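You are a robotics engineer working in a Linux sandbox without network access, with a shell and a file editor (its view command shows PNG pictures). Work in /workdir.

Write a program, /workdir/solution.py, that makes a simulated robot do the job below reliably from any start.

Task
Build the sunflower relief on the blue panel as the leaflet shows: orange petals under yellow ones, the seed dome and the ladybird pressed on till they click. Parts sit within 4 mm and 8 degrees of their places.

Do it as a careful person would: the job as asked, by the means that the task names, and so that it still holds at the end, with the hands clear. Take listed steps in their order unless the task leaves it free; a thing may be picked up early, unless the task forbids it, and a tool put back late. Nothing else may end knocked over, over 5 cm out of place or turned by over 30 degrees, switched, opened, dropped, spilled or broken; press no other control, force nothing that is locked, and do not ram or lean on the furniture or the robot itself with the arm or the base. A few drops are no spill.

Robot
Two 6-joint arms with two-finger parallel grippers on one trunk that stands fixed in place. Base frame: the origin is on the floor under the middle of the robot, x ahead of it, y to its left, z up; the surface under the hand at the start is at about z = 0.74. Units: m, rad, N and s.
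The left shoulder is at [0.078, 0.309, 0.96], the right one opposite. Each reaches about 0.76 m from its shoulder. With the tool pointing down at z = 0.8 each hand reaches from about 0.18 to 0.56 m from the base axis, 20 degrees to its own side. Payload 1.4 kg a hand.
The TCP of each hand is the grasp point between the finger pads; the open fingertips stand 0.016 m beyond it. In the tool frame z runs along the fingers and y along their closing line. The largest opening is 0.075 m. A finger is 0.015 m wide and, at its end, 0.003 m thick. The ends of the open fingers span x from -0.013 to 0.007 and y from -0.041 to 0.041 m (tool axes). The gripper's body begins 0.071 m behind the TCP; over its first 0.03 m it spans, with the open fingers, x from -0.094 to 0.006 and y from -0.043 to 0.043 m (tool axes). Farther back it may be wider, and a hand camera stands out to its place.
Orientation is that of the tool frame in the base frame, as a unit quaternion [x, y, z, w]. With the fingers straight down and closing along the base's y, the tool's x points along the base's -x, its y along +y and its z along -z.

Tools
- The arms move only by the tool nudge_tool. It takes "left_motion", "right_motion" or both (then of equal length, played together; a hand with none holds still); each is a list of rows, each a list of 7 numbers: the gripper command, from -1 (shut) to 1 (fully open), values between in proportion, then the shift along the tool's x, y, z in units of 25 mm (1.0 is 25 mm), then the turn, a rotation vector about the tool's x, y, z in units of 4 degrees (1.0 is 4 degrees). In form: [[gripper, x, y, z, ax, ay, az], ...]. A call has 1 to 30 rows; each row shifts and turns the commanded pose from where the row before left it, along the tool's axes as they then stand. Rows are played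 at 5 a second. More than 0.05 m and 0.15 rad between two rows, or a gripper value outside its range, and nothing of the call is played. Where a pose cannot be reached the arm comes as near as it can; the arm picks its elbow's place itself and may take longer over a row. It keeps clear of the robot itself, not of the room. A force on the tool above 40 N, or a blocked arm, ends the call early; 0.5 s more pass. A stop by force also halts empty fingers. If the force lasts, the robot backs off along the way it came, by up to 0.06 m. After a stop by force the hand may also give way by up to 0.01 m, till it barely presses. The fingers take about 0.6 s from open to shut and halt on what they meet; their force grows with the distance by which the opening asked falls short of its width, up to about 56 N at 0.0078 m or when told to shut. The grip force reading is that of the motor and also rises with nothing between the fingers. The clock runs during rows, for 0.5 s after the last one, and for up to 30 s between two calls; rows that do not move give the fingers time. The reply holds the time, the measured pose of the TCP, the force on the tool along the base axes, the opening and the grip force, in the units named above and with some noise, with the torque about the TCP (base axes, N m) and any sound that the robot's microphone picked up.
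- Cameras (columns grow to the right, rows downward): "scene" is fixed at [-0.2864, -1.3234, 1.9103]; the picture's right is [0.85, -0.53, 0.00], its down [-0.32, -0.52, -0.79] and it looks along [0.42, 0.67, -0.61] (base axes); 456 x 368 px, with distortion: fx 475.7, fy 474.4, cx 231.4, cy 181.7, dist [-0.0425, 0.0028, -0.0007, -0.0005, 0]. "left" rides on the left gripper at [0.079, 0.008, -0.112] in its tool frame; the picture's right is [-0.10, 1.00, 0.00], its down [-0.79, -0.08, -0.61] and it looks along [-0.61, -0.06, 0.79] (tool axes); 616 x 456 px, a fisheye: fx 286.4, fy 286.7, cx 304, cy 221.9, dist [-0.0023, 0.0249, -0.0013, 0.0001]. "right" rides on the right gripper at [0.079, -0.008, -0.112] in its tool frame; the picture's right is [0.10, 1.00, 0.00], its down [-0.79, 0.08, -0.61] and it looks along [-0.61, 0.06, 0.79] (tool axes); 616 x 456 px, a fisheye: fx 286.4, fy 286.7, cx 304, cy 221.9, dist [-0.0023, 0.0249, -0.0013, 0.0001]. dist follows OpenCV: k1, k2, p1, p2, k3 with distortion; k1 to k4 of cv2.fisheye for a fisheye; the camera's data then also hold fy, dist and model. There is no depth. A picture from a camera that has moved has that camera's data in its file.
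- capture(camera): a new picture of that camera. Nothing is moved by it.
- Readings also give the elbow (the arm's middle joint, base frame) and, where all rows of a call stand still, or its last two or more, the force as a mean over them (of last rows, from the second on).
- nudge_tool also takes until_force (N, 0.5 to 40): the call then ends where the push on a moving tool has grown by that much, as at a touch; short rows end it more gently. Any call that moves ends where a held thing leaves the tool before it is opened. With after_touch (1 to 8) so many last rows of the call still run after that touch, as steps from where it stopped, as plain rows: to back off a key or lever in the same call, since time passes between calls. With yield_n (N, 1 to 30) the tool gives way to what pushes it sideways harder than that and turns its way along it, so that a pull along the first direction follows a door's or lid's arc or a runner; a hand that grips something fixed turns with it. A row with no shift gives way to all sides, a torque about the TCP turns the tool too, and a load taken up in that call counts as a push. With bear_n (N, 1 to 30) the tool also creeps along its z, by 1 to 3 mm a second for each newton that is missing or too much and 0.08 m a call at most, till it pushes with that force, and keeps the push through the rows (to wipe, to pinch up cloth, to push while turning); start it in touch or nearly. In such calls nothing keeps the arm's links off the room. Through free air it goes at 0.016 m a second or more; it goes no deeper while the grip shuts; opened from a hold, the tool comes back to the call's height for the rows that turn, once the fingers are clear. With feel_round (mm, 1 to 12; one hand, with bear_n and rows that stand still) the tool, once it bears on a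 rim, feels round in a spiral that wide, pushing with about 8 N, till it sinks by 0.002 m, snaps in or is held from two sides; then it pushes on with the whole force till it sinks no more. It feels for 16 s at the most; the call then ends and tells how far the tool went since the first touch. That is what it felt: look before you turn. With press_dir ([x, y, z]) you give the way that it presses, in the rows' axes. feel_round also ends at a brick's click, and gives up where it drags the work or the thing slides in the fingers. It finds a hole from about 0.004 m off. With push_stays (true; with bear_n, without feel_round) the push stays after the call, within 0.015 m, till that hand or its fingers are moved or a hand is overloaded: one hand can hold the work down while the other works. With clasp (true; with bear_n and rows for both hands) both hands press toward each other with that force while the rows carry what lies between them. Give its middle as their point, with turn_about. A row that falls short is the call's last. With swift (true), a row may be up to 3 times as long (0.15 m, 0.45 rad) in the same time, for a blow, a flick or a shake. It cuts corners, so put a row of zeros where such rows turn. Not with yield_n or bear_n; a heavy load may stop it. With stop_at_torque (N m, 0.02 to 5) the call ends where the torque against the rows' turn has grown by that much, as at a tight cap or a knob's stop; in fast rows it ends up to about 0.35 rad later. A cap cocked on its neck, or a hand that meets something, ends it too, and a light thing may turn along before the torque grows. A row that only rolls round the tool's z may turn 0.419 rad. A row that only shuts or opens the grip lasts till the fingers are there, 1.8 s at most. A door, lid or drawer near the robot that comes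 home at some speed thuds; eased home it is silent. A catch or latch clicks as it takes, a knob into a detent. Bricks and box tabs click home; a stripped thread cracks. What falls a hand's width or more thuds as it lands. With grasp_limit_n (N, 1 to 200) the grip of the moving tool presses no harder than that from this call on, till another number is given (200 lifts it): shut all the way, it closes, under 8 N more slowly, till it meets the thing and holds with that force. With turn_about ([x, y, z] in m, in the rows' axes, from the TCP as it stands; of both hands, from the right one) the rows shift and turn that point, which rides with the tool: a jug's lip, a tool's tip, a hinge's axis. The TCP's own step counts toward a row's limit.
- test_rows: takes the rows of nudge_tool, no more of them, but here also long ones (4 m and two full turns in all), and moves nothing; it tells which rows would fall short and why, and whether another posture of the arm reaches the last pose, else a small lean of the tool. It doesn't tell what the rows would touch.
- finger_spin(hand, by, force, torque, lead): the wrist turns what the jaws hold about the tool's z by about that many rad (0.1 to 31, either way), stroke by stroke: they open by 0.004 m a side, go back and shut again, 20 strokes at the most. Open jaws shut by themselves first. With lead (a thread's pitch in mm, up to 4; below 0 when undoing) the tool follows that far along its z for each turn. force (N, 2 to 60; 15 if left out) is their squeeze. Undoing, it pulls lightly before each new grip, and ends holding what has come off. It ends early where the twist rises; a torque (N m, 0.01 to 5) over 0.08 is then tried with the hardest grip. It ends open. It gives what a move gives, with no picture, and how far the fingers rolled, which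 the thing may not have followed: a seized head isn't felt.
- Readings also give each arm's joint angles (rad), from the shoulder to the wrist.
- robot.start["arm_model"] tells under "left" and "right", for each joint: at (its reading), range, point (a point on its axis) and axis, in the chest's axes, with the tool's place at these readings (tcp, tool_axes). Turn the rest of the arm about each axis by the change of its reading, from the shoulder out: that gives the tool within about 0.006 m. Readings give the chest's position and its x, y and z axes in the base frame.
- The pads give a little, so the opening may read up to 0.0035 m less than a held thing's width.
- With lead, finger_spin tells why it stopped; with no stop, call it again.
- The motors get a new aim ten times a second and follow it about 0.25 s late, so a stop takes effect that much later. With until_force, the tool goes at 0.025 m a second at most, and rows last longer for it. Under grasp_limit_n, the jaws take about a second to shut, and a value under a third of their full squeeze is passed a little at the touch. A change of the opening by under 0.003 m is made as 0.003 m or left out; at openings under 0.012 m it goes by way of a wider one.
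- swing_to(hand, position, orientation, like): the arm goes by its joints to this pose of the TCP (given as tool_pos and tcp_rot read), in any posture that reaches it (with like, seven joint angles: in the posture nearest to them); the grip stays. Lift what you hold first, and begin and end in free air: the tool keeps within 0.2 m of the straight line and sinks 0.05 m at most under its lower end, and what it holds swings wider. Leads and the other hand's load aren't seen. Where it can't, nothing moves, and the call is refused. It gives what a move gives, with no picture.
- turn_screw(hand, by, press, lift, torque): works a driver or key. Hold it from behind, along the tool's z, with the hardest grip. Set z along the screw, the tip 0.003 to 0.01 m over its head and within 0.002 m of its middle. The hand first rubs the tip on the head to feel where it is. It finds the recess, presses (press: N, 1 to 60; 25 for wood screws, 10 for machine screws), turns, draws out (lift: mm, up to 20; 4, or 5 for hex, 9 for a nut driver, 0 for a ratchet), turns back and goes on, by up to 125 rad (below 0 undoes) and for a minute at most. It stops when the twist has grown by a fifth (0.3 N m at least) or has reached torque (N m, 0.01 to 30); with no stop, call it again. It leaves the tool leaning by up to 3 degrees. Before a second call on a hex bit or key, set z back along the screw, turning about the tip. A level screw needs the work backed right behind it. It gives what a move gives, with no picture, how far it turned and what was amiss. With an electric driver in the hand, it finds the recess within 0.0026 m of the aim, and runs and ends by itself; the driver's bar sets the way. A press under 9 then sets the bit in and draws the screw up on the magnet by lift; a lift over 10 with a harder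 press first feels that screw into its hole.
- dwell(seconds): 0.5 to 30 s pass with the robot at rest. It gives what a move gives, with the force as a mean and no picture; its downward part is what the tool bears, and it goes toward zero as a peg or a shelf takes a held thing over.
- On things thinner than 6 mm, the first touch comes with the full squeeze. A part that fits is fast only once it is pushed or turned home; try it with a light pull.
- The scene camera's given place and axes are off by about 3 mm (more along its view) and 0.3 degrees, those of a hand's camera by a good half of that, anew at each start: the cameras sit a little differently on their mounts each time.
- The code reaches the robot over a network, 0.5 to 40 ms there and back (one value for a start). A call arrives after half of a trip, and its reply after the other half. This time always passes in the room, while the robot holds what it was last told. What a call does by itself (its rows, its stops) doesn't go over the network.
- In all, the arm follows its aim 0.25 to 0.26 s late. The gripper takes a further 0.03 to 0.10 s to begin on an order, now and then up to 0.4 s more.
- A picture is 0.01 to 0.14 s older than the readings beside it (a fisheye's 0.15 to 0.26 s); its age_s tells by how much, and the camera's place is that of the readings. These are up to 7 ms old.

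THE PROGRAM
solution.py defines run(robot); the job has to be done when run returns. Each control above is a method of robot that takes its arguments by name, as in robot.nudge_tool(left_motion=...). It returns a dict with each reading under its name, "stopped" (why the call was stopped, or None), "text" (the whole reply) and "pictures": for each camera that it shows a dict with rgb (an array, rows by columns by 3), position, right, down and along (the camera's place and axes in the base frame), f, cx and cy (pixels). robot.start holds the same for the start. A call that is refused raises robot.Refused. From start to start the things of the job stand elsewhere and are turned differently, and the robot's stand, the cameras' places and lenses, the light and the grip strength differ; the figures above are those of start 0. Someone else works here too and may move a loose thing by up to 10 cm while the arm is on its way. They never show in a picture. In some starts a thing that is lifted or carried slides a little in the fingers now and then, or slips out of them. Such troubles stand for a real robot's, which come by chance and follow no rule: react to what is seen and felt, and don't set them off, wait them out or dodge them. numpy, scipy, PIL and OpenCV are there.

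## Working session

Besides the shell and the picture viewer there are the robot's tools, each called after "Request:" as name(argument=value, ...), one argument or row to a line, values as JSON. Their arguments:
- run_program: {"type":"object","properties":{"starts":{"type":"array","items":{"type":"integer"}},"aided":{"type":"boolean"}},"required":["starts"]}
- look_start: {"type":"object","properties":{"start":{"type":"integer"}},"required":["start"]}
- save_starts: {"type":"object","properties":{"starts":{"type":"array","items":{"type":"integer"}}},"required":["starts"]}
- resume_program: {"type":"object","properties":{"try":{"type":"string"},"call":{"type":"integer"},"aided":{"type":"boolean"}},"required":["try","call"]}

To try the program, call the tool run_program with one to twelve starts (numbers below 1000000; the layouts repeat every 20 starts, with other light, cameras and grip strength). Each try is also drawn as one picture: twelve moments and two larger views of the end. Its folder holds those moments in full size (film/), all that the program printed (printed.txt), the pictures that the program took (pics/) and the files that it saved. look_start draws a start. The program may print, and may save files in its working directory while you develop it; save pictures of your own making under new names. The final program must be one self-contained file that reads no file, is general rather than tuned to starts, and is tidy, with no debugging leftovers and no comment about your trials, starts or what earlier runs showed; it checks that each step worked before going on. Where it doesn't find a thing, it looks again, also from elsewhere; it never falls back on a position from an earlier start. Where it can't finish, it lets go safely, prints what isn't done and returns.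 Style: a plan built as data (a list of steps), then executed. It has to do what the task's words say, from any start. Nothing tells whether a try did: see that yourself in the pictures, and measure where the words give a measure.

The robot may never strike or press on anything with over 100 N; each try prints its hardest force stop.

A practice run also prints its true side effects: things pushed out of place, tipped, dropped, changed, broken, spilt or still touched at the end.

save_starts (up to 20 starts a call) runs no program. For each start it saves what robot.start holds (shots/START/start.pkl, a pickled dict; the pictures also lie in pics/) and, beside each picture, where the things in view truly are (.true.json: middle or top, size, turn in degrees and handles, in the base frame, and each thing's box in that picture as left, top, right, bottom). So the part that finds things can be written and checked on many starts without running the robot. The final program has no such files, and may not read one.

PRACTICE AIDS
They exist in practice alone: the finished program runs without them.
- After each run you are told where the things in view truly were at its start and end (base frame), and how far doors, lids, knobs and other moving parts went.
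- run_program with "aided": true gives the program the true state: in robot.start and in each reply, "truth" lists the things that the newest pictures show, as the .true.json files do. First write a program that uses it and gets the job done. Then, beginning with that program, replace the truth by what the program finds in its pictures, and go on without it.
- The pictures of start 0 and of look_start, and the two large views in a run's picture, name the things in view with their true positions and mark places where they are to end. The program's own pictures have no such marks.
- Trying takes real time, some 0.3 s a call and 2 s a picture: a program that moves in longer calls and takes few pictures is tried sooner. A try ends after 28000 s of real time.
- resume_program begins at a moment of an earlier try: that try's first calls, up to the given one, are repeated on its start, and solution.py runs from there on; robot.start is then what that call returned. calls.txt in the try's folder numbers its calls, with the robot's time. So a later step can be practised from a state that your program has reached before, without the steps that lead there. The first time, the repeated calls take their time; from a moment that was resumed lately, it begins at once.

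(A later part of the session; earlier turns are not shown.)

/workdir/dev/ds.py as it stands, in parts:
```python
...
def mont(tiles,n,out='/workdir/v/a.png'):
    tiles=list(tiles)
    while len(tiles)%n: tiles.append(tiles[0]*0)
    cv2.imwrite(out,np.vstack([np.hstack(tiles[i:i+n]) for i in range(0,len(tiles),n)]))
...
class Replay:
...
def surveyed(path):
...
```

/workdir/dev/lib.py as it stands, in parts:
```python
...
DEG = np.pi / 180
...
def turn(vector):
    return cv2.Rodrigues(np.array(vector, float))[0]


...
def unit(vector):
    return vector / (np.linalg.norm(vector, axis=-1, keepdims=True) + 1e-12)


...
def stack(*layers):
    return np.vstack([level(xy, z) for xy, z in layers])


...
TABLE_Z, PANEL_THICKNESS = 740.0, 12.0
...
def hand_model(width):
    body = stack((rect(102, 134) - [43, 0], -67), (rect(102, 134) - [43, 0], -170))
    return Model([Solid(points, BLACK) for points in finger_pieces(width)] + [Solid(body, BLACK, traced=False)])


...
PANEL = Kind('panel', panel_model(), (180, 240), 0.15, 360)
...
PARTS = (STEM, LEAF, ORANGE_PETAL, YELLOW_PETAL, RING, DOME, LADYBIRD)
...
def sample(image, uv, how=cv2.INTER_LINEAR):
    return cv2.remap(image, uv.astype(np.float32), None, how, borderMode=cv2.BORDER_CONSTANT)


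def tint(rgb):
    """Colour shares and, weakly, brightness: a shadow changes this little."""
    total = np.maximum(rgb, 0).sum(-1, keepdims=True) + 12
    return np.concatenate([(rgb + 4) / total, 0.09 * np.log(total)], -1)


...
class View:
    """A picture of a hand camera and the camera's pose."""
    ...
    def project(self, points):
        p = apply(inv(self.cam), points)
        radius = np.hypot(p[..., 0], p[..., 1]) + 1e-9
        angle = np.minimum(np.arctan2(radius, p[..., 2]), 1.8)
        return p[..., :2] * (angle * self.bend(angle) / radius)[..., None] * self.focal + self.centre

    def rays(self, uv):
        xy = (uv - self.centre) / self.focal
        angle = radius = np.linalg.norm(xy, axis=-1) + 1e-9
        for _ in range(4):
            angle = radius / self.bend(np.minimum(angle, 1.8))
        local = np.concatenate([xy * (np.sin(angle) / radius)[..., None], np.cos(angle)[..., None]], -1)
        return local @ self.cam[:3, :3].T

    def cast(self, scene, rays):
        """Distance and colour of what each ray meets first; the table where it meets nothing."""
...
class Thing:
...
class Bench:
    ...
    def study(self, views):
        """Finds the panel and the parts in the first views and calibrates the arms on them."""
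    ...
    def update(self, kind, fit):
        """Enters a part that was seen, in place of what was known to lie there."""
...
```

Request:
run_program(
  starts=[16,19,13],
  aided=true,
)

```text
start 16: the program ran to its end; ended at 186 s after 115 calls; force stops 0; side effects: none; picture: runs/010_start16/film.png
truly, at the start (base frame, m): blue relief panel middle [0.334, -0.234, 0.763], turned -90.0 degrees; orange petal middle [0.271, -0.068, 0.745], turned 1.0 degrees; orange petal middle [0.412, 0.007, 0.745], turned -162.0 degrees; orange petal middle [0.314, 0.117, 0.745], turned 168.0 degrees; orange petal middle [0.227, 0.055, 0.745], turned 8.0 degrees; orange petal middle [0.505, -0.078, 0.744], turned -5.0 degrees; orange petal middle [0.408, 0.134, 0.744], turned 73.0 degrees; yellow petal middle [0.292, -0.016, 0.745], turned 179.0 degrees; yellow petal middle [0.322, 0.184, 0.744], turned 173.0 degrees; yellow petal middle [0.57, 0.035, 0.744], turned -52.0 degrees; yellow petal middle [0.213, 0.181, 0.744], turned -50.0 degrees; yellow petal middle [0.375, -0.088, 0.744], turned 3.0 degrees; yellow petal middle [0.673, 0.024, 0.744], turned -170.0 degrees; green leaf middle [0.192, -0.484, 0.744], turned -77.0 degrees; green leaf middle [0.286, -0.575, 0.744], turned -166.0 degrees; flower stem middle [0.407, -0.397, 0.744], turned -95.0 degrees
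truly, at the end (base frame, m): blue relief panel middle [0.334, -0.234, 0.763], turned -90.0 degrees; orange petal middle [0.271, -0.068, 0.745], turned 1.0 degrees; orange petal middle [0.412, 0.007, 0.745], turned -162.0 degrees; orange petal middle [0.314, 0.117, 0.745], turned 168.0 degrees; orange petal middle [0.227, 0.055, 0.745], turned 8.0 degrees; orange petal middle [0.505, -0.078, 0.744], turned -5.0 degrees; orange petal middle [0.408, 0.134, 0.744], turned 73.0 degrees; yellow petal middle [0.292, -0.016, 0.745], turned 179.0 degrees; yellow petal middle [0.322, 0.184, 0.744], turned 173.0 degrees; yellow petal middle [0.569, 0.034, 0.745], turned -53.0 degrees; yellow petal middle [0.213, 0.181, 0.744], turned -50.0 degrees; yellow petal middle [0.375, -0.088, 0.744], turned 3.0 degrees; yellow petal middle [0.666, 0.02, 0.745], turned -169.0 degrees; green leaf middle [0.192, -0.484, 0.744], turned -77.0 degrees; green leaf middle [0.286, -0.575, 0.744], turned -166.0 degrees; flower stem middle [0.251, -0.235, 0.756], turned -89.0 degrees
w    [0.1 0.5 9.9] [ 0.  -0.3  0.2] hand [ 0.2  0.1 -0.6  0.2 -0.6 -0.1] 0.89 0.93 [-0.2  0.3  1.2] 38
  touch  [-0.3 -0.3  3.8] [ 0.2  0.9 -0. ] hand [-0.   0.  -0.1  0.2  1.  -0.2] 0.85 0.94 [-1.1  0.5  3.4] 40
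  home   [-0.4 -0.2  2.6] [ 0.3  1.7 -0. ] hand [-0.2  0.   0.1  0.2  0.7  0. ] 0.86 0.94 [0.9 0.2 6.9] 42
{}
  left [-1.4 -0.   3.5  0.3  2.6  0.1] 1.0
seed ring 0.38 60 0 0
 pre [ 0.1 -4.4  4.8 -0.2 -0.1  0.4] 0.93 None
 down [ 0.1 -0.7  0.3] [ 2.4 -2.3  9.4] [-0.1  0.1  4. ]
 held 0.0 0.0 [0. 0. 0. 0. 0. 0.] 0.0 0
  high   [ 2.1  0.3 33.1] [ 0.2 -0.1 -0.1] hand [ 0. -0.  0.  0.  0.  0.] 0.00 0.97 [0. 0. 1.] 55
  low    [ 0.5  0.1 20.9] [ 0.1  0.3 -0.1] hand [0. 0. 0. 0. 0. 0.] 0.00 0.98 [ 0.  -0.1  1. ] 57
  touch  [-0.2  0.1 19.5] [-0.   0.2 -0.1] hand [ 0. -0.  0.  0.  0.  0.] 0.00 0.98 [-0.  -0.6  5.5] 59
  wiggle [-0.3  0.1 19.5] [-0.1 -0.2 -0. ] hand [ 0. -0.  0.  0.  0.  0.] 0.00 0.97 [-1.8 -0.8  5. ] 61
  wiggle [-0.2  0.1 19.5] [-0.4 -0.   0.1] hand [0. 0. 0. 0. 0. 0.] 0.00 0.98 [-2.6 -0.8  5. ] 63
  home   [-0.2  0.1 19.5] [-0.4 -0.1  0.1] hand [ 0. -0. -0.  0.  0.  0.] 0.00 0.98 [ 0.  -1.1 14.1] 65
{}
  left [0. 0. 0. 0. 0. 0.] 0.0
seed dome 0.39 330 0 0
not seen
ladybird 0.39 0 0 0
 pre [ 2.5 -1.1  2.4  0.   0.  -4. ] 0.71 None
 down [ 0.1  0.1 -0.1] [-0.2  0.   4.3] [ 0.6 -0.2  3.5]
 held 20.1 20.1 [-1.1 -0.3  0.3  0.3 -2.3 -1.8] 0.84 37
  high   [ 1.2  1.6 25.4] [ 0.3 -0.1 -0.5] hand [ 0.2  0.1 -0.8  0.1  0.   0.1] 0.89 0.85 [ 0.2 -0.1  1.2] 79
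  low    [0.1 1.2 9.6] [0.1 0.6 0.2] hand [ 0.4  0.  -0.8 -0.1  0.5  0.4] 0.91 0.85 [-1.1 -0.3  1.4] 81
  low    [ 1.4  0.7 10.4] [-0.1  0.   0.8] hand [ 0.1 -0.  -0.3  0.1  0.1  0.6] 0.90 0.86 [-0.3 -0.3  0.9] 83
  low    [-0.4  0.4 10. ] [0.  0.  0.7] hand [ 0.1  0.  -0.2  0.1  0.1  0.3] 0.95 0.86 [-0.2  0.3  1.3] 85
  touch  [-0.3 -0.5  2.2] [0.  0.3 0. ] hand [ 0.1  0.1 -0.3  0.1  0.3 -0.4] 0.95 0.87 [0.2 0.4 0.9] 87
  home   [-0.2 -0.4  1.2] [ 0.1  0.7 -0.3] hand [ 0.   0.1  0.   0.1  0.4 -0.3] 0.95 0.86 [-0.8  0.   7.2] 89
{}
  push   [-0.3 -0.4  1. ] [ 0.1  0.9 -0.4] hand [-0.1  0.   0.   0.1  0.3  0. ] 0.95 0.86 [-0.2 -0.8 13.4] 91
  push   [-0.2 -0.2  0. ] [ 0.2  1.4 -0.1] hand [-0.  -0.  -0.1  0.1  0.5  0.2] 0.98 0.85 [-0.9 -0.8 18.3] 93
{'heard': 'snap'}
  left [ 0.4 -0.  -1.2  0.6  0.6  0.1] 0.87
drag yellow petal [563.1  20.9]
not seen
drag yellow petal [665.5   8.2]
touch [3.2 3.7 5.7] [-3.4 -1.9  2.2] [ 0.6  1.3  0.8 -0.1 -0.1 -1.5]
pulled [-59.2 -30.6  -4.7] [ 3.   1.6 -1.5]

start 19: the program ran to its end; ended at 156 s after 106 calls; force stops 0; side effects: none; picture: runs/010_start19/film.png
truly, at the start (base frame, m): blue relief panel middle [0.356, -0.243, 0.763], turned -90.0 degrees; orange petal middle [0.231, -0.081, 0.745], turned 2.0 degrees; orange petal middle [0.345, -0.072, 0.745], turned 165.0 degrees; orange petal middle [0.338, 0.155, 0.744], turned 24.0 degrees; orange petal middle [0.231, 0.073, 0.745], turned -4.0 degrees; orange petal middle [0.517, -0.076, 0.744], turned -92.0 degrees; orange petal middle [0.501, 0.052, 0.745], turned -3.0 degrees; yellow petal middle [0.346, 0.006, 0.744], turned -172.0 degrees; yellow petal middle [0.215, 0.017, 0.745], turned -174.0 degrees; yellow petal middle [0.445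, -0.053, 0.744], turned -114.0 degrees; yellow petal middle [0.362, 0.079, 0.745], turned -18.0 degrees; yellow petal middle [0.604, 0.154, 0.744], turned 112.0 degrees; yellow petal middle [0.463, 0.154, 0.745], turned 165.0 degrees; green leaf middle [0.303, -0.526, 0.744], turned 177.0 degrees; green leaf middle [0.212, -0.515, 0.744], turned -55.0 degrees; flower stem middle [0.27, -0.392, 0.744], turned 94.0 degrees
truly, at the end (base frame, m): blue relief panel middle [0.356, -0.242, 0.763], turned -90.0 degrees; orange petal middle [0.231, -0.081, 0.745], turned 2.0 degrees; orange petal middle [0.345, -0.072, 0.745], turned 165.0 degrees; orange petal middle [0.338, 0.155, 0.744], turned 24.0 degrees; orange petal middle [0.231, 0.073, 0.745], turned -4.0 degrees; orange petal middle [0.517, -0.076, 0.744], turned -92.0 degrees; orange petal middle [0.466, 0.021, 0.745], turned -2.0 degrees; yellow petal middle [0.346, 0.006, 0.744], turned -172.0 degrees; yellow petal middle [0.215, 0.017, 0.745], turned -174.0 degrees; yellow petal middle [0.445, -0.053, 0.744], turned -114.0 degrees; yellow petal middle [0.362, 0.079, 0.745], turned -18.0 degrees; yellow petal middle [0.604, 0.154, 0.744], turned 112.0 degrees; yellow petal middle [0.463, 0.154, 0.745], turned 165.0 degrees; green leaf middle [0.303, -0.526, 0.744], turned 177.0 degrees; green leaf middle [0.212, -0.515, 0.744], turned -55.0 degrees; flower stem middle [0.273, -0.242, 0.756], turned 90.0 degrees
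0.1 1.4] 38
  low    [-0.3  0.   9.6] [ 0.7  0.  -0.1] hand [ 0.2  0.2 -0.3  0.6 -0.3  0.2] 0.88 0.92 [-0.2 -0.1  1.4] 40
  touch  [-0.1  0.3  4.9] [ 1.2 -0.4  0.1] hand [ 0.1  0.1 -0.2  1.2 -0.1  0. ] 0.87 0.92 [ 0.2 -0.6  2.6] 42
  home   [0.1 0.4 2.3] [1.3 1.  0.1] hand [ 0.1  0.1 -0.2  1.1  1.2  0.1] 0.88 0.94 [-1.5 -1.5  7.9] 44
{}
  left [-1.2  0.3  3.2  0.2  2.4  0.1] 0.99
seed ring 0.39 330 0 0
 pre [ 2.7 -0.3  4.4 -0.2  0.1 -0.1] 0.98 None
 down [-0.3 -0.1 -0.2] [0.3 0.1 1.4] [-1.2  0.9  3.5]
 held 57.6 57.6 [ 0.9 -0.2 -0.6 -0.1  1.4  1.4] 0.84 107
  high   [ 3.8  1.5 30.8] [ 0.4 -0.9  0.5] hand [ 0.5 -0.  -0.8 -0.1 -0.8  0.3] 0.71 0.96 [ 0.2 -0.2  1.2] 56
  low    [-1.1  1.1 19.6] [ 0.4 -0.3 -0.2] hand [ 0.2 -0.  -0.3  0.1 -0.3 -0.4] 0.69 0.95 [-1.  -0.3  0.6] 58
  low    [-0.4  0.3 19.8] [ 0.2 -0.6 -0.1] hand [ 0.2  0.  -0.3  0.1 -0.3  0.1] 0.66 0.96 [ 0.4 -0.1  0.6] 60
  touch  [-1.   0.1 11.9] [ 0.2  0.1 -0.3] hand [ 0.  -0.1 -0.   0.2 -0.1 -0.1] 0.71 0.97 [-0.9 -0.1  0.2] 62
  home   [-0.9  0.1  0.9] [ 0.3 -0.1 -0.1] hand [ 0.1  0.  -0.   0.1 -0.1  0.1] 0.74 0.97 [-2.1  0.1  2.9] 64
{}
  left [-1.   0.1  2.8 -0.1  5.4 -0.6] 0.97
seed dome 0.37 60 0 0
 pre [ 0.4 -3.5  2.9  0.1  0.  -3.5] 0.78 None
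 down [ 0.  -0.3  0.2] [ 1.  -0.8  8. ] [-0.3  0.   4. ]
 held 33.0 33.0 [-2.1 -0.  -3.9  0.2  3.6 -1. ] 0.83 60
  high   [ 2.2 -0.6 28.2] [ 0.2  0.4 -0.3] hand [-0.2 -0.   0.3  0.1  0.4 -0.3] 0.91 0.94 [-0.1 -0.   1. ] 76
  low    [-0.7 -0.6 12.4] [-0.1 -0.3 -1.2] hand [-0.   0.   0.  -0.1 -0.3 -0.9] 0.70 0.97 [1.3 0.1 1. ] 78
  low    [ 0.4 -0.6 13.2] [-0.1 -0.3 -0.4] hand [ 0.  -0.  -0.   0.  -0.1 -0. ] 0.77 0.97 [-0.4 -0.4  0.8] 80
  touch  [-0.8  0.2  3.7] [-0.   0.2 -0.3] hand [ 0.2  0.  -0.3  0.1 -0.  -0.4] 0.65 0.96 [-0.2 -0.4  1.8] 82
  home   [-0.8  0.3  3.4] [-0.2  0.  -0.4] hand [ 0.   0.1 -0.  -0.1 -0.1 -0.3] 0.66 0.95 [ 0.9 -0.2  6.1] 84
{}
  push   [-0.8  0.2  2.9] [-0.2  0.2 -0.2] hand [-0.1 -0.1  0.  -0.   0.1 -0.4] 0.58 0.96 [-2.  -0.3  8.5] 86
  push   [-0.9  0.3  2.6] [-0.3 -0.1 -0.1] hand [-0.   0.1  0.1 -0.2 -0.1 -0.1] 0.63 0.95 [ 0.5 -0.4 14. ] 88
  push   [-1.   0.   2.1] [-0.5 -0.1  0.1] hand [ 0.1  0.   0.  -0.1  0.   0.3] 0.50 0.96 [ 0.2 -0.4 17.3] 90
{'heard': 'snap'}
  left [-0.3 -0.   1.2  0.2  0.1 -0.6] 0.83
ladybird 0.34 180 0 10
not seen
drag orange petal [494.9  52. ]
touch [1.6 3.2 2.3] [-2.1 -1.2  2. ] [ 0.7  1.   1.1  0.2 -0.   0. ]
pulled [-47.7 -38.1  -0.4] [2.4 2.6 0.7]
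drag yellow petal [456.9 156. ]
not seen

start 13: the program ran to its end; ended at 170 s after 118 calls; force stops 1, the hardest at 41 N; side effects: none; picture: runs/010_start13/film.png
truly, at the start (base frame, m): blue relief panel middle [0.355, -0.225, 0.763], turned -90.0 degrees; orange petal middle [0.462, 0.031, 0.744], turned 73.0 degrees; orange petal middle [0.379, -0.01, 0.745], turned 176.0 degrees; orange petal middle [0.347, 0.17, 0.744], turned 134.0 degrees; orange petal middle [0.27, 0.045, 0.744], turned -164.0 degrees; orange petal middle [0.579, 0.052, 0.744], turned 177.0 degrees; orange petal middle [0.213, 0.106, 0.744], turned 2.0 degrees; yellow petal middle [0.227, -0.044, 0.744], turned 9.0 degrees; yellow petal middle [0.22, 0.189, 0.744], turned -169.0 degrees; yellow petal middle [0.359, -0.063, 0.745], turned -6.0 degrees; yellow petal middle [0.564, 0.214, 0.744], turned -25.0 degrees; yellow petal middle [0.466, -0.065, 0.745], turned 1.0 degrees; yellow petal middle [0.483, 0.116, 0.745], turned 173.0 degrees; green leaf middle [0.212, -0.493, 0.744], turned 1.0 degrees; green leaf middle [0.415, -0.49, 0.744], turned 3.0 degrees; flower stem middle [0.284, -0.398, 0.744], turned 76.0 degrees
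truly, at the end (base frame, m): blue relief panel middle [0.354, -0.225, 0.763], turned -90.0 degrees; orange petal middle [0.462, 0.03, 0.744], turned 72.0 degrees; orange petal middle [0.379, -0.01, 0.745], turned 176.0 degrees; orange petal middle [0.347, 0.17, 0.744], turned 134.0 degrees; orange petal middle [0.27, 0.045, 0.744], turned -164.0 degrees; orange petal middle [0.577, 0.05, 0.745], turned 177.0 degrees; orange petal middle [0.213, 0.106, 0.744], turned 2.0 degrees; yellow petal middle [0.227, -0.044, 0.744], turned 9.0 degrees; yellow petal middle [0.22, 0.189, 0.744], turned -169.0 degrees; yellow petal middle [0.359, -0.063, 0.745], turned -6.0 degrees; yellow petal middle [0.564, 0.214, 0.744], turned -25.0 degrees; yellow petal middle [0.466, -0.065, 0.745], turned 1.0 degrees; yellow petal middle [0.448, 0.08, 0.745], turned 175.0 degrees; green leaf middle [0.212, -0.493, 0.744], turned 1.0 degrees; green leaf middle [0.415, -0.49, 0.744], turned 3.0 degrees; flower stem middle [0.271, -0.225, 0.756], turned 90.0 degrees
77 0.97 [-0.1  0.1  0.6] 60
  low    [-0.9 -0.  20. ] [-0.2 -0.1  0.9] hand [-0.1 -0.   0.   0.1 -0.1  0.7] 0.76 0.97 [-1.  -0.1  1. ] 62
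  touch  [-0.6  0.4 13.7] [-0.2  0.1  1.1] hand [ 0.1  0.1 -0.1  0.  -0.   0.7] 0.75 0.96 [ 0.3 -0.   0.7] 64
  home   [-1.1 -0.3  1.6] [-0.   0.4  0.7] hand [-0.2 -0.   0.4  0.2  0.3  0.1] 0.78 0.97 [-1.9  0.   2.5] 66
{}
  left [-0.9 -0.5  2.9 -0.   4.  -0.4] 0.88
seed dome 0.39 330 0 0
not seen
ladybird 0.39 180 0 0
 pre [ 2.9 -1.7 -1.1 -0.   0.  -7.8] 0.71 None
 down [-0.1 -0.2  0.1] [ 0.4 -0.1  3. ] [ 0.1 -0.3  5. ]
 held 22.0 22.0 [ 0.2 -0.9 -2.6 -0.   2.4 -2. ] 0.49 21
  high   [ 1.8 -1.2 27.1] [ 0.1  0.6 -1. ] hand [ 0.3  0.1 -0.5 -0.1  1.  -0.7] 0.62 0.87 [ 0.  -0.3  0.9] 80
  low    [-0.4 -1.   9.5] [ 0.1  0.7 -0.9] hand [-0.   0.1 -0.3 -0.   0.5 -0.8] 0.62 0.87 [0.8 0.1 0.8] 82
  low    [ 1.1 -0.   9.5] [ 0.2  0.3 -0.8] hand [ 0.2 -0.1 -0.2  0.2  0.4 -0.7] 0.67 0.87 [-0.1 -0.3  1.6] 84
  low    [ 0.6 -0.1 10.3] [ 0.1 -0.2 -0.6] hand [ 0.2  0.  -0.2  0.1 -0.1 -0.5] 0.71 0.89 [-0.7 -0.5  1.2] 86
  touch  [0.9 0.2 2.9] [ 0.1  0.2 -1. ] hand [ 0.   0.1 -0.2  0.1  0.3 -0.7] 0.64 0.85 [ 0.9 -0.1  0.8] 88
  home   [ 1.6 -0.4 -0.5] [ 0.1  0.1 -0.4] hand [ 0.1 -0.1 -0.1  0.   0.3 -0.2] 0.65 0.86 [-0.1 -0.2  4.7] 90
{}
  push   [ 1.7 -0.3 -1.2] [ 0.1 -0.4 -0. ] hand [-0.  -0.  -0.1  0.1 -0.2  0.1] 0.58 0.84 [ 0.6  0.3 11.4] 92
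  push   [ 1.4 -0.2 -1.8] [ 0.3 -0.5 -0.2] hand [-0.1 -0.  -0.1  0.  -0.1 -0.1] 0.52 0.85 [-1.6 -0.3 16.9] 94
  push   [ 1.4 -0.1 -1.9] [ 0.2  0.  -0.2] hand [-0.1  0.   0.  -0.   0.  -0.1] 0.59 0.86 [-2.5 -0.6 26.8] 96
  push   [ 1.4 -0.2 -2. ] [ 0.3  0.1 -0.1] hand [ 0.  -0.1 -0.1  0.   0.   0.1] 0.59 0.84 [-3.5 -0.5 33.3] 98
  push   [ 1.3 -0.2  0.7] [ 0.4  1.5 -0.2] hand [ 0.3 -0.   0.   0.1  0.2 -0.4] 0.73 0.92 [ 0.  -0.9  2.7] 100
{'stopped': 'stopped in row 5 (right hand): the force on the tool passed its limit at 41 N (the readings are from after the stop); the commanded pose is now the measured one', 'stopped in row 5 (right hand)': 'the force on the tool passed its limit at 41 N (the readings are from after the stop); the commanded pose is now the measured one'}
  left [ 0.9 -0.3  0.7  0.4  0.8 -2.8] 0.71
drag yellow petal [483.6 115.3]
touch [1.7 4.  1.8] [-3.1 -2.9  2.4] [ 0.8  1.1  0.9  0.3 -0.  -0. ]
pulled [-41.3 -38.5  -0. ] [2.7 2.9 0.5]
drag orange petal [580.7  50. ]
touch [1.4 1.8 0.2] [-2.4 -1.4  2.1] [ 0.7  1.1  1.3 -0.3 -0.1 -1.5]
pulled [-56.7 -39.6  -9.8] [ 3.   1.7 -1.7]
```

```bash
cd /workdir; ls runs/010_start16/pics | grep png | tail -4; python - <<'E'
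import cv2,glob,numpy as np
f=sorted(glob.glob('/workdir/runs/010_start16/pics/*right.png'))[-3:]
cv2.imwrite('v/a.png',np.hstack([np.rot90(cv2.imread(x),-1) for x in f]))
E
```

```text
129_right.png
134_right.png
136_right.png
138_right.png
```

View /workdir/v/a.png

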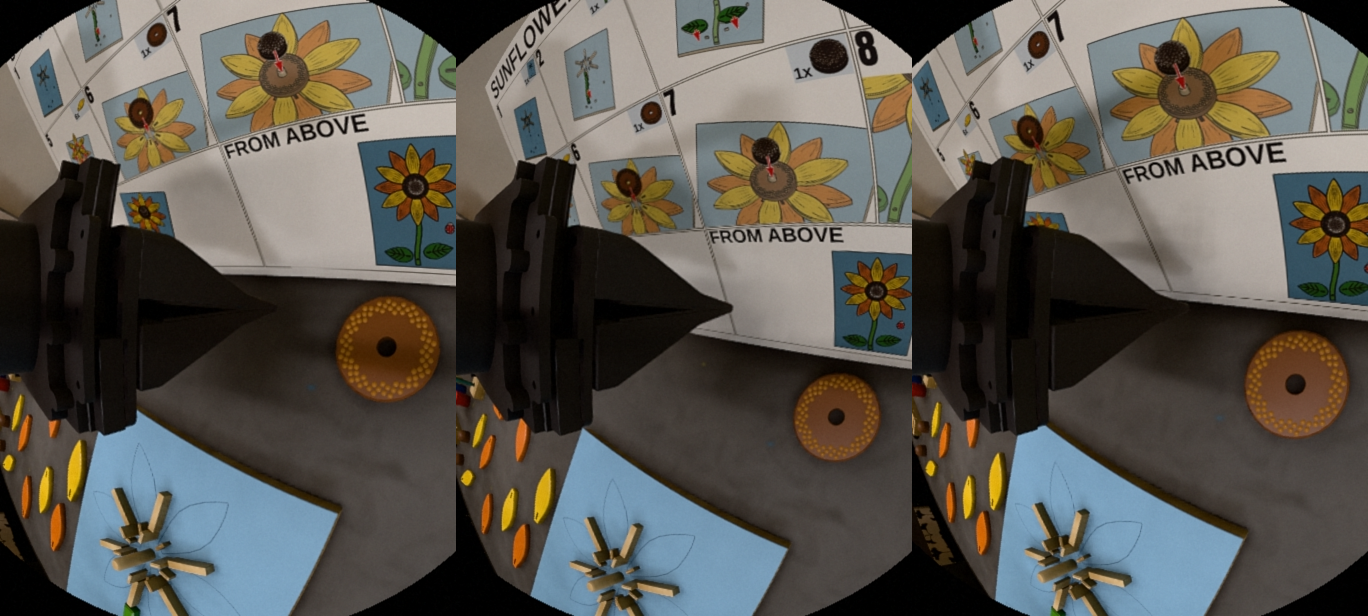

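```bash
cd /workdir/dev; cat > t14.py <<'E'
from ds import *
r=Replay('../runs/010_start16/log.pkl'); caps=[a for n,k,a in r.log if n=='capture'][-3:]
T=[]
for c,pts in zip(caps[:2],[((360,138),(374,264),(452,267)),((832-456,252),(838-456,345),(908-456,352))]):
    v=View(c['pictures']['right'])
    # back to the unrotated picture
    uv=np.array([(y,455-x) for x,y in pts],float); d=v.rays(uv); e=v.cam[:3,3]
    best=None
    for lean in np.arange(5,35,.5):
      for yaw in np.arange(-15,15,.5):
        n=turn([0,0,yaw*DEG])@[-np.cos(lean*DEG),0,np.sin(lean*DEG)]; P=e+d*(-130/(d@n))[:,None]
        a,b=P[0]-P[1],P[2]-P[1]; cost=abs(unit(a)@unit(b))+abs(np.linalg.norm(a)/np.linalg.norm(b)-310/220)*.3+abs(unit(b)[2])*.3
        if best is None or cost<best[0]: best=(cost,lean,yaw,P,a,b)
    cost,lean,yaw,P,a,b=best; print(best[:3])
    gx,gy=np.meshgrid(np.linspace(-.05,1.05,660),np.linspace(1.05,-.05,930))
    im=sample(v.rgb,v.project(P[1]+gx[...,None]*b+gy[...,None]*a),cv2.INTER_LANCZOS4)
    T.append((255*(im.clip(0,255)/255)**.6).astype(np.uint8)[...,::-1])
mont(T,2)
E
python t14.py
```

```text
(np.float64(0.058482198067474844), np.float64(34.5), np.float64(5.0))
(np.float64(0.005728104658280282), np.float64(27.5), np.float64(0.5))
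```

View /workdir/v/a.png

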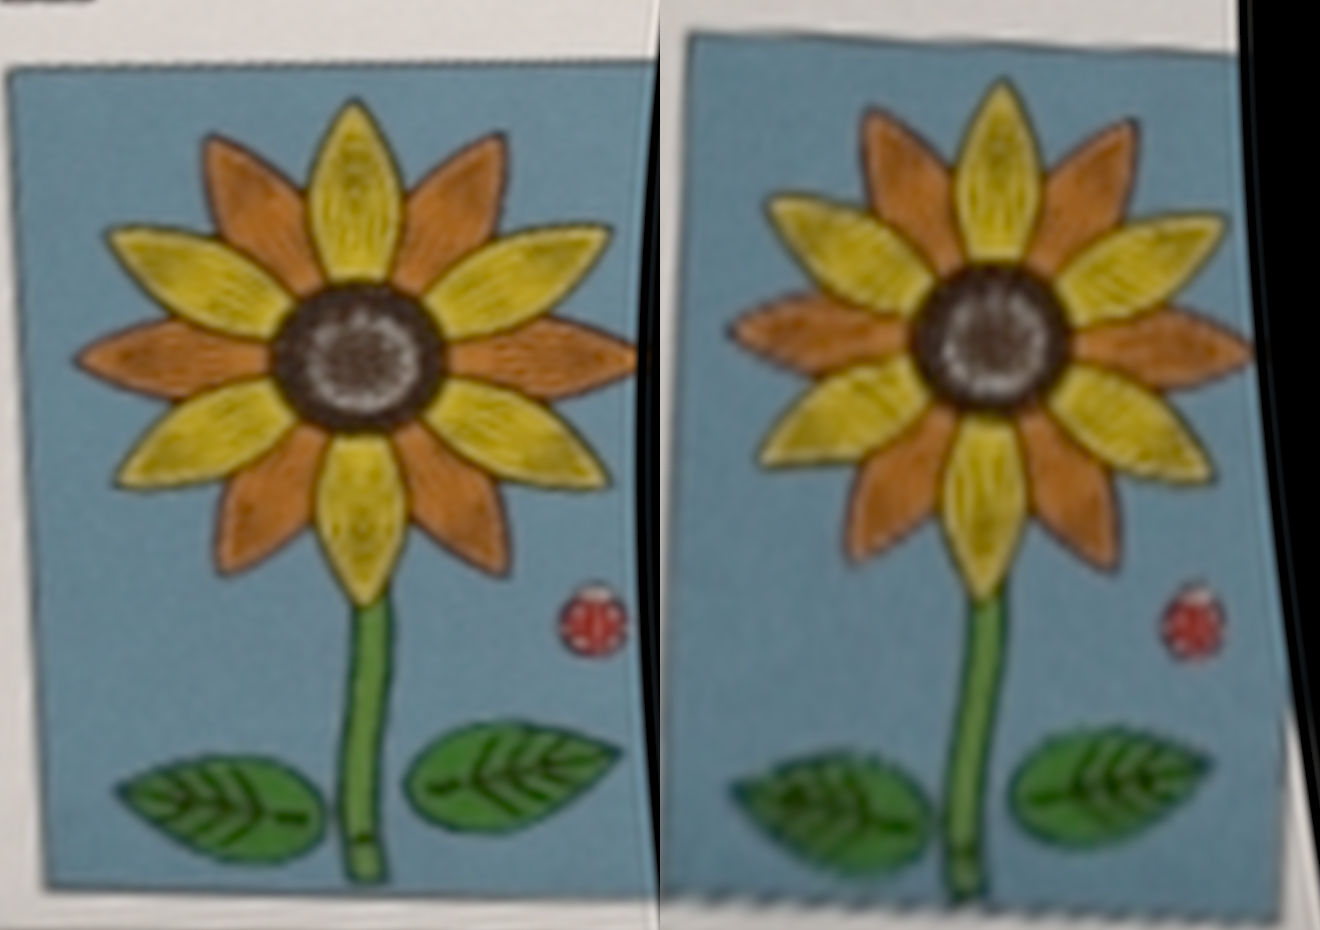

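```bash
cd /workdir/dev; cat > t14.py <<'E'
from ds import *
T=[]
for s in (16,19,13):
    r=Replay(f'../runs/010_start{s}/log.pkl'); print(s,[(i,round(a['right_width']*1e3)) for i,(n,k,a) in enumerate(r.log) if n=='nudge_tool' and i>25 and i+1<len(r.log) and r.log[i+1][0]=='capture'])
    print([(i,a['heard']) for i,(n,k,a) in enumerate(r.log) if 'heard' in a])
E
python t14.py; head -12 ../runs/010_start13/printed.txt
```

```text
16 [(26, 28), (30, 12), (32, 12), (34, 12), (36, 12), (38, 12), (40, 12), (44, 18), (47, 73), (51, 0), (53, 0), (55, 0), (57, 0), (59, 0), (61, 0), (63, 0), (67, 62), (69, 50), (71, 38), (75, 20), (77, 20), (79, 20), (81, 20), (83, 20), (85, 20), (87, 20), (89, 20), (91, 20), (95, 27), (97, 0), (100, 0), (102, 0), (104, 0), (108, 0), (110, 0), (112, 0)]
[(91, 'snap')]
19 [(26, 29), (30, 12), (32, 12), (34, 12), (36, 12), (38, 12), (40, 12), (42, 12), (46, 18), (48, 73), (52, 58), (54, 58), (56, 58), (58, 58), (60, 58), (62, 58), (66, 63), (68, 50), (72, 33), (74, 33), (76, 33), (78, 33), (80, 33), (82, 33), (84, 33), (86, 33), (88, 33), (92, 39), (94, 39), (96, 0), (98, 0), (100, 0), (103, 0)]
[(88, 'snap')]
13 [(26, 28), (30, 12), (32, 12), (34, 12), (36, 12), (38, 12), (40, 12), (42, 12), (46, 18), (48, 73), (52, 58), (54, 58), (56, 58), (58, 58), (60, 58), (62, 58), (64, 58), (68, 62), (70, 50), (72, 38), (76, 22), (78, 22), (80, 22), (82, 22), (84, 22), (86, 22), (88, 22), (90, 22), (92, 22), (94, 22), (96, 22), (98, 22), (102, 27), (104, 0), (106, 0), (108, 0), (111, 0), (113, 0), (115, 0)]
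[]
stem 0.39 180 0 0
 pre [ 2.  -0.1  1.4 -0.   1.8 -0.2] 0.95 None
 down [-0.  -0.2  0.2] [-0.9  0.5 -1. ] [-1.5 -0.4  3.7]
 held 11.8 11.8 [ 0.7 -0.4  0.9 -0.2  3.  -0.6] 0.85 125
  high   [-1.2  1.2 26.3] [ 0.1 -0.7  0.1] hand [-0.   0.  -0.4 -0.  -0.3 -0. ] 0.88 0.93 [-0.7  0.1  1.2] 34
  low    [-0.6  0.6  9.5] [0.1 0.2 0. ] hand [ 0.6  0.  -0.3  0.1  0.3 -0.1] 0.88 0.95 [-0.6  0.7  0.6] 36
  low    [ 0.5 -0.5 10.8] [ 0.2  0.1 -0.2] hand [ 0.2  0.  -0.1  0.1  0.1 -0.1] 0.85 0.95 [-0.5  0.3  1.3] 38
  touch  [-0.3 -0.3  5.4] [ 0.6  0.3 -0.3] hand [-0.2  0.   0.3  0.4  0.2 -0.1] 0.89 0.93 [0.1 0.1 2.2] 40
  wiggle [-0.6 -0.   4.8] [ 0.5  0.6 -0.1] hand [ 0.1 -0.   0.1  0.2  0.3 -0.2] 0.84 0.94 [-0.8 -0.3  1.9] 42
  home   [-0.3  0.   2.6] [ 0.7  1.7 -0. ] hand [ 0.3  0.  -0.3  0.4  1.4 -0.1] 0.84 0.93 [-0.7 -0.7  7.3] 44
{}
  left [-1.7 -0.   3.8 -0.8  2.6  0.2] 1.0
```

```bash
cd /workdir/dev; cat > t14.py <<'E'
from ds import *
T=[]
for s,ii in ((16,(69,71,75,97,102,104)),(19,(68,72,88,94,92,103)),(13,(70,72,76,98,102,46))):
    r=Replay(f'../runs/010_start{s}/log.pkl')
    for i in ii:
        im=r.log[i+1][2]['pictures']['right']['rgb'][::-1,::-1][130:430,160:460]
        im=(255*(im/255)**.7).astype(np.uint8)[...,::-1].copy(); cv2.putText(im,f'{s}:{i}',(3,15),0,.5,(255,255,255)); T.append(im)
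mont(T,6)
E
python t14.py
```

```text
(no output)
```

View /workdir/v/a.png

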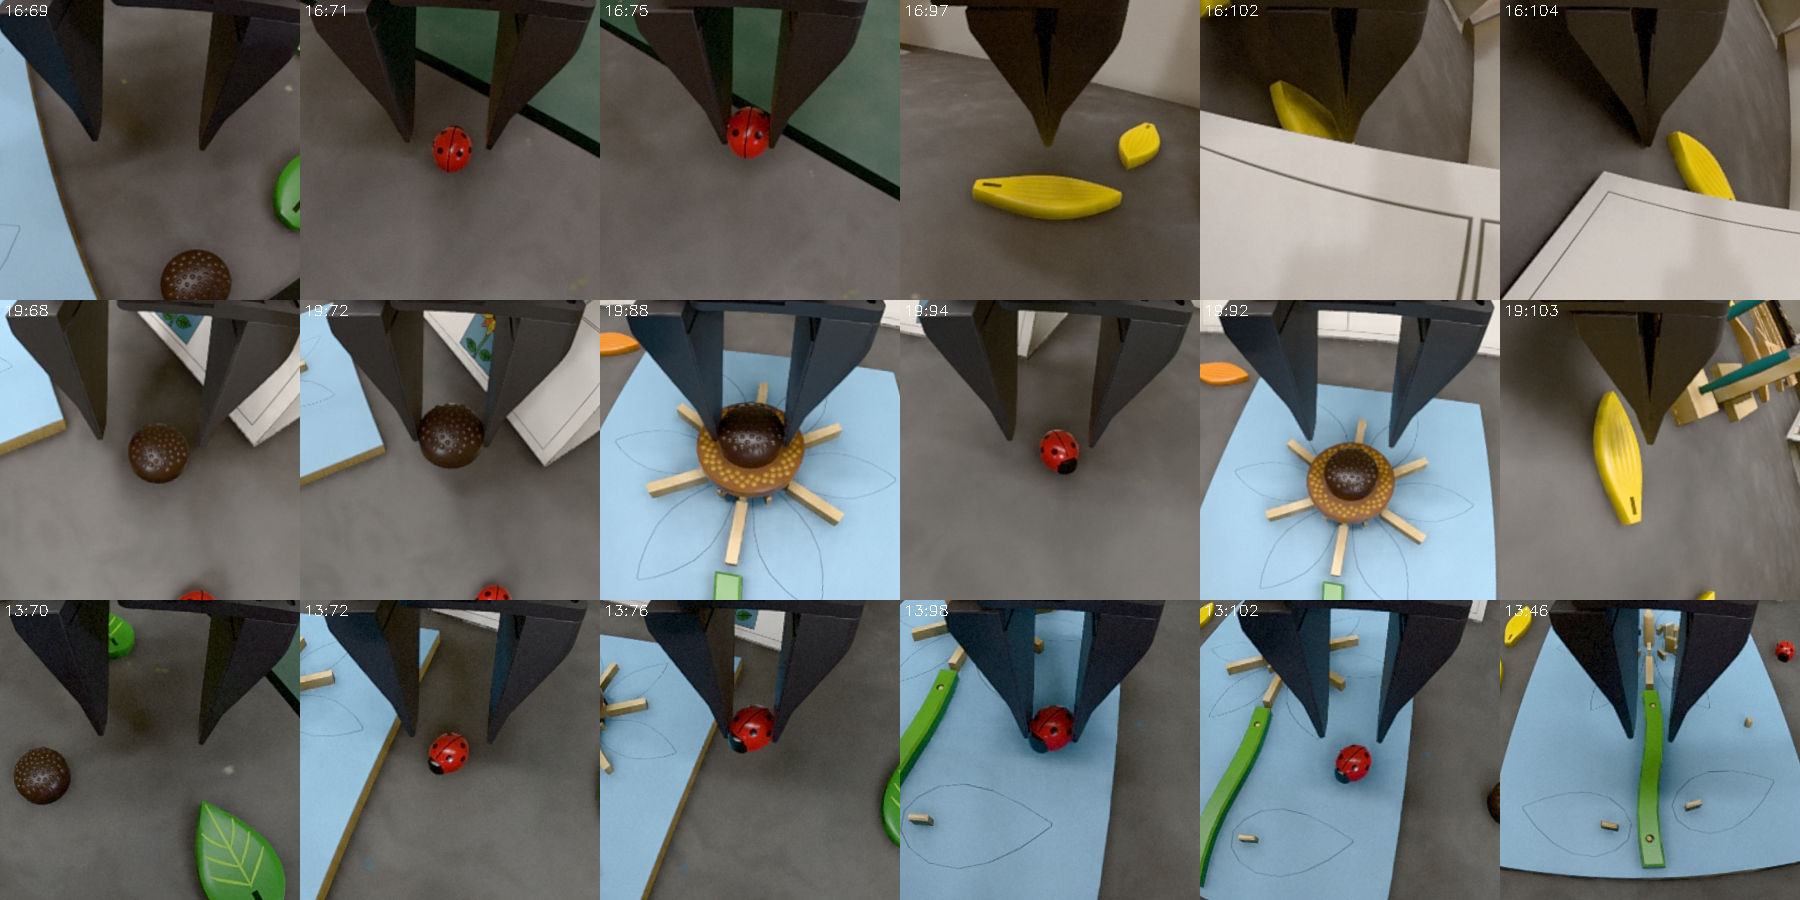

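```bash
cd /workdir/dev; cat > mk.py <<'E'
from ds import *
import os
def studied(path):
    c='/tmp/st_'+path.split('/')[-2]+'.pkl'
    robot,arms,B,views=surveyed(path); B.study(views); return robot,arms,B,views
if __name__=='__main__':
  for p in sys.argv[1:]:
    robot,arms,B,views=studied(f'../runs/{p}/log.pkl')
    pickle.dump([dict(rgb=v.rgb,cam=v.cam,tool=v.tool,width=v.width,focal=v.focal,centre=v.centre,dist=v.dist,free=v.free) for v in views]+[[(t.kind.name,t.pose,sum(s[1] is t for s in B.sightings)) for t in [B.panel]+B.loose]],open(f'/tmp/st_{p}.pkl','wb'))
E
(python mk.py 010_start16 010_start19 010_start13 & python mk.py 008_start4 008_start7 008_start3; wait)
cat > t15.py <<'E'
from ds import *
import warnings; warnings.simplefilter('ignore')
K={k.name:k for k in PARTS+(PANEL,)}
def load(p):
    L=pickle.load(open(f'/tmp/st_{p}.pkl','rb')); views=[]
    for d in L[:-1]:
        v=View.__new__(View); v.__dict__.update(d); v.hand=(hand_model(v.width),v.tool); views.append(v)
    return views,[Thing(K[n],P) for n,P,c in L[-1] if c>1]
def carve(views,things):
    x,y=np.meshgrid(np.arange(100,1000,4.),np.arange(-800,640,4.),indexing='ij'); ground=np.stack([x,y,0*x+TABLE_Z],-1)
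    rgbs=[];seen=[];kit=[]
    for v in views:
        uv=v.project(ground); rgbs.append(sample(cv2.GaussianBlur(v.rgb,(3,3),0),uv))
        rays=unit(ground[::2,::2]-v.cam[:3,3]).reshape(-1,3); big=lambda m: cv2.dilate(cv2.resize(m.reshape(x[::2,::2].shape).astype(np.uint8),x.shape[::-1],interpolation=cv2.INTER_NEAREST),np.ones((5,5),np.uint8))>0
        seen.append((sample(v.free,uv,cv2.INTER_NEAREST)>0)&~big(v.cast([v.hand],rays)[0]<np.inf))
        kit.append(big(v.cast([t.body for t in things],rays)[0]<np.inf))
    rgbs,seen,kit=map(np.array,(rgbs,seen,kit)); tints=tint(rgbs)[...,:3]
    usual=np.nanmedian(np.where(seen[...,None],tints,np.nan),0)
    level=np.array([np.median(r[s&(x<600)&(x>200)&(abs(y+100)<450)&~k].max(-1)) for r,s,k in zip(rgbs,seen,kit)])
    bare=(rgbs.max(-1)<1.7*level[:,None,None])&(np.linalg.norm(tints-usual,axis=-1)<.06)
    odd=seen&~bare&~kit
    odd=np.array([cv2.dilate(cv2.morphologyEx(o.astype(np.uint8),cv2.MORPH_OPEN,np.ones((2,2),np.uint8)),np.ones((4,4),np.uint8)) for o in odd])>0
    state=np.where(odd,1,np.where(seen,-1,0)).astype(np.float32)
    H=np.zeros(x.shape); alive=np.ones(x.shape,bool)
    for h in np.arange(5,270,10):
        votes=[]
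        for v,s in zip(views,state):
            e=v.cam[:3,3]; k=(e[2]-TABLE_Z)/max(e[2]-TABLE_Z-h,1e-3)
            votes.append(sample(s,np.stack([(e[1]+k*(y-e[1])+800)/4,(e[0]+k*(x-e[0])-100)/4],-1).clip(-9,9999),cv2.INTER_NEAREST))
        votes=np.array(votes); alive&=(votes.min(0)>=0)&(votes.max(0)>0); H[alive]=h+5
    return H,np.nanmedian(np.where(seen[...,None],rgbs,np.nan),0),state,rgbs
if __name__=='__main__':
  T=[]
  for p in sys.argv[1:]:
    views,things=load(p); t=time.time(); H,m,state,rgbs=carve(views,things); print(time.time()-t)
    T+=[(np.nan_to_num(m)*1.5).clip(0,255).astype(np.uint8)[::-1,::-1,::-1],cv2.applyColorMap(H.clip(0,255).astype(np.uint8),cv2.COLORMAP_TURBO)[::-1,::-1]]
  mont([cv2.resize(t,None,fx=1.3,fy=1.3) for t in T],4)
E
python t15.py 010_start16 010_start19 010_start13 008_start4 008_start7 008_start3
```

```text
0.830045223236084
0.6928558349609375
0.7627935409545898
0.77376389503479
0.8369348049163818
0.7267603874206543
```

View /workdir/v/a.png

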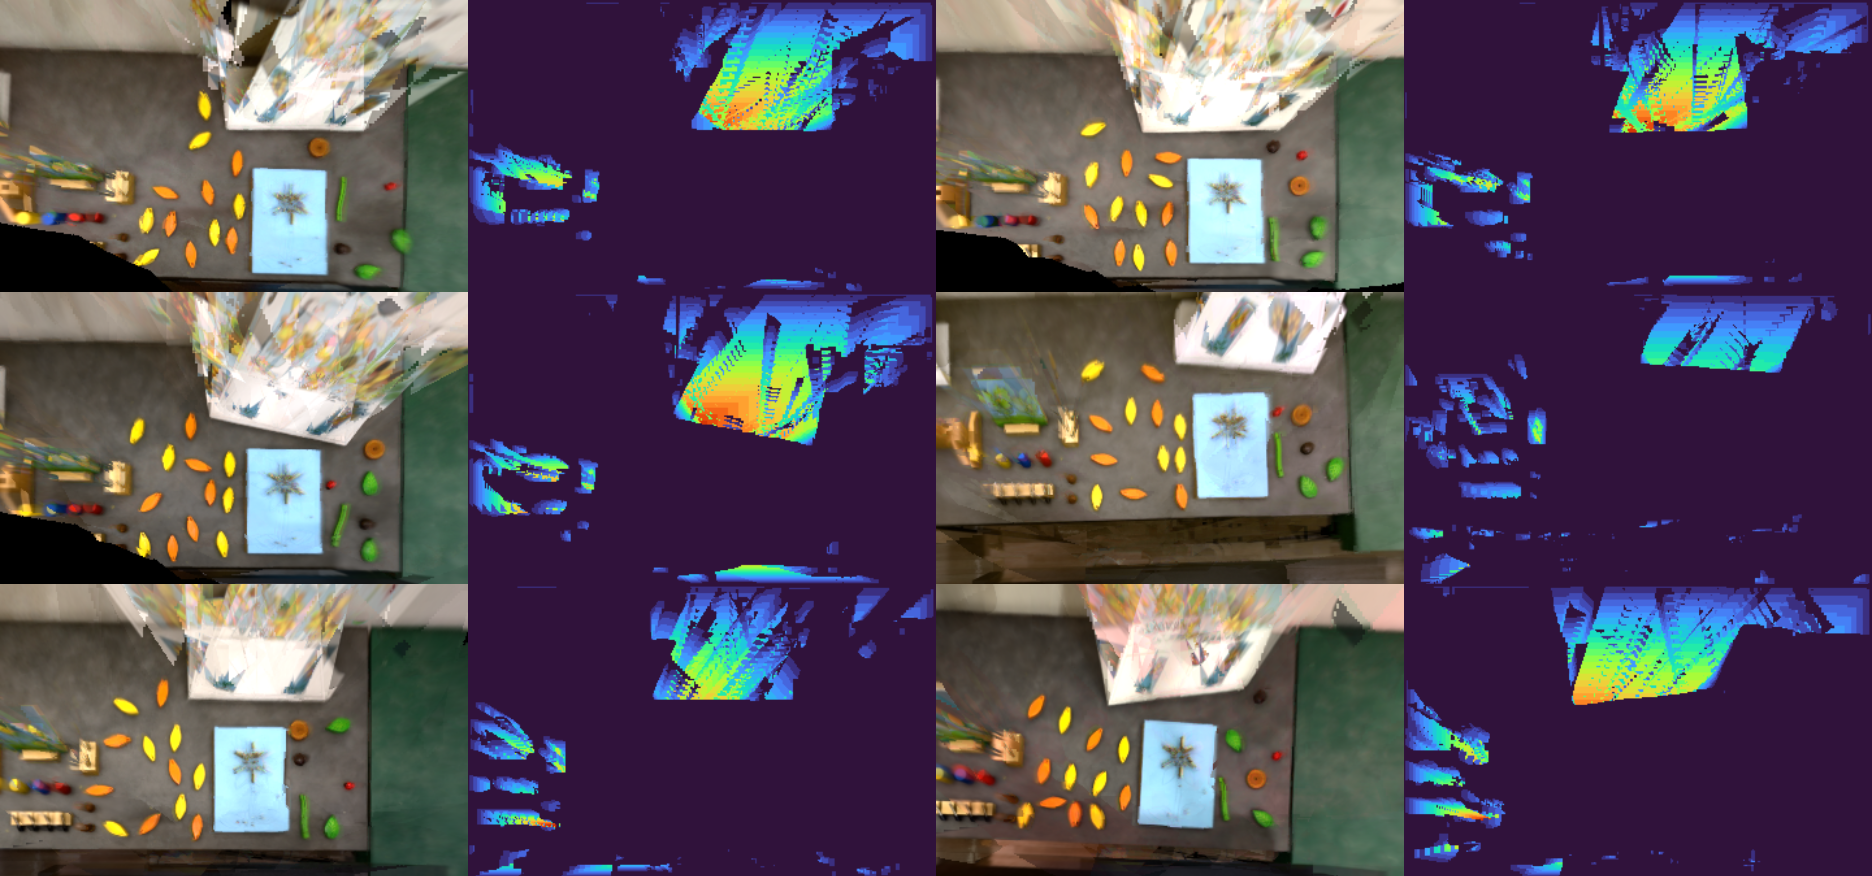

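```bash
cd /workdir/dev; cat > t16.py <<'E'
from t15 import *
views,things=load('010_start19'); 
mont([(255*(v.rgb.clip(0,255)/255)**.75).astype(np.uint8)[::-1,::-1,::-1] for v in views[6:]],3)
E
python t16.py
```

```text
(no output)
```

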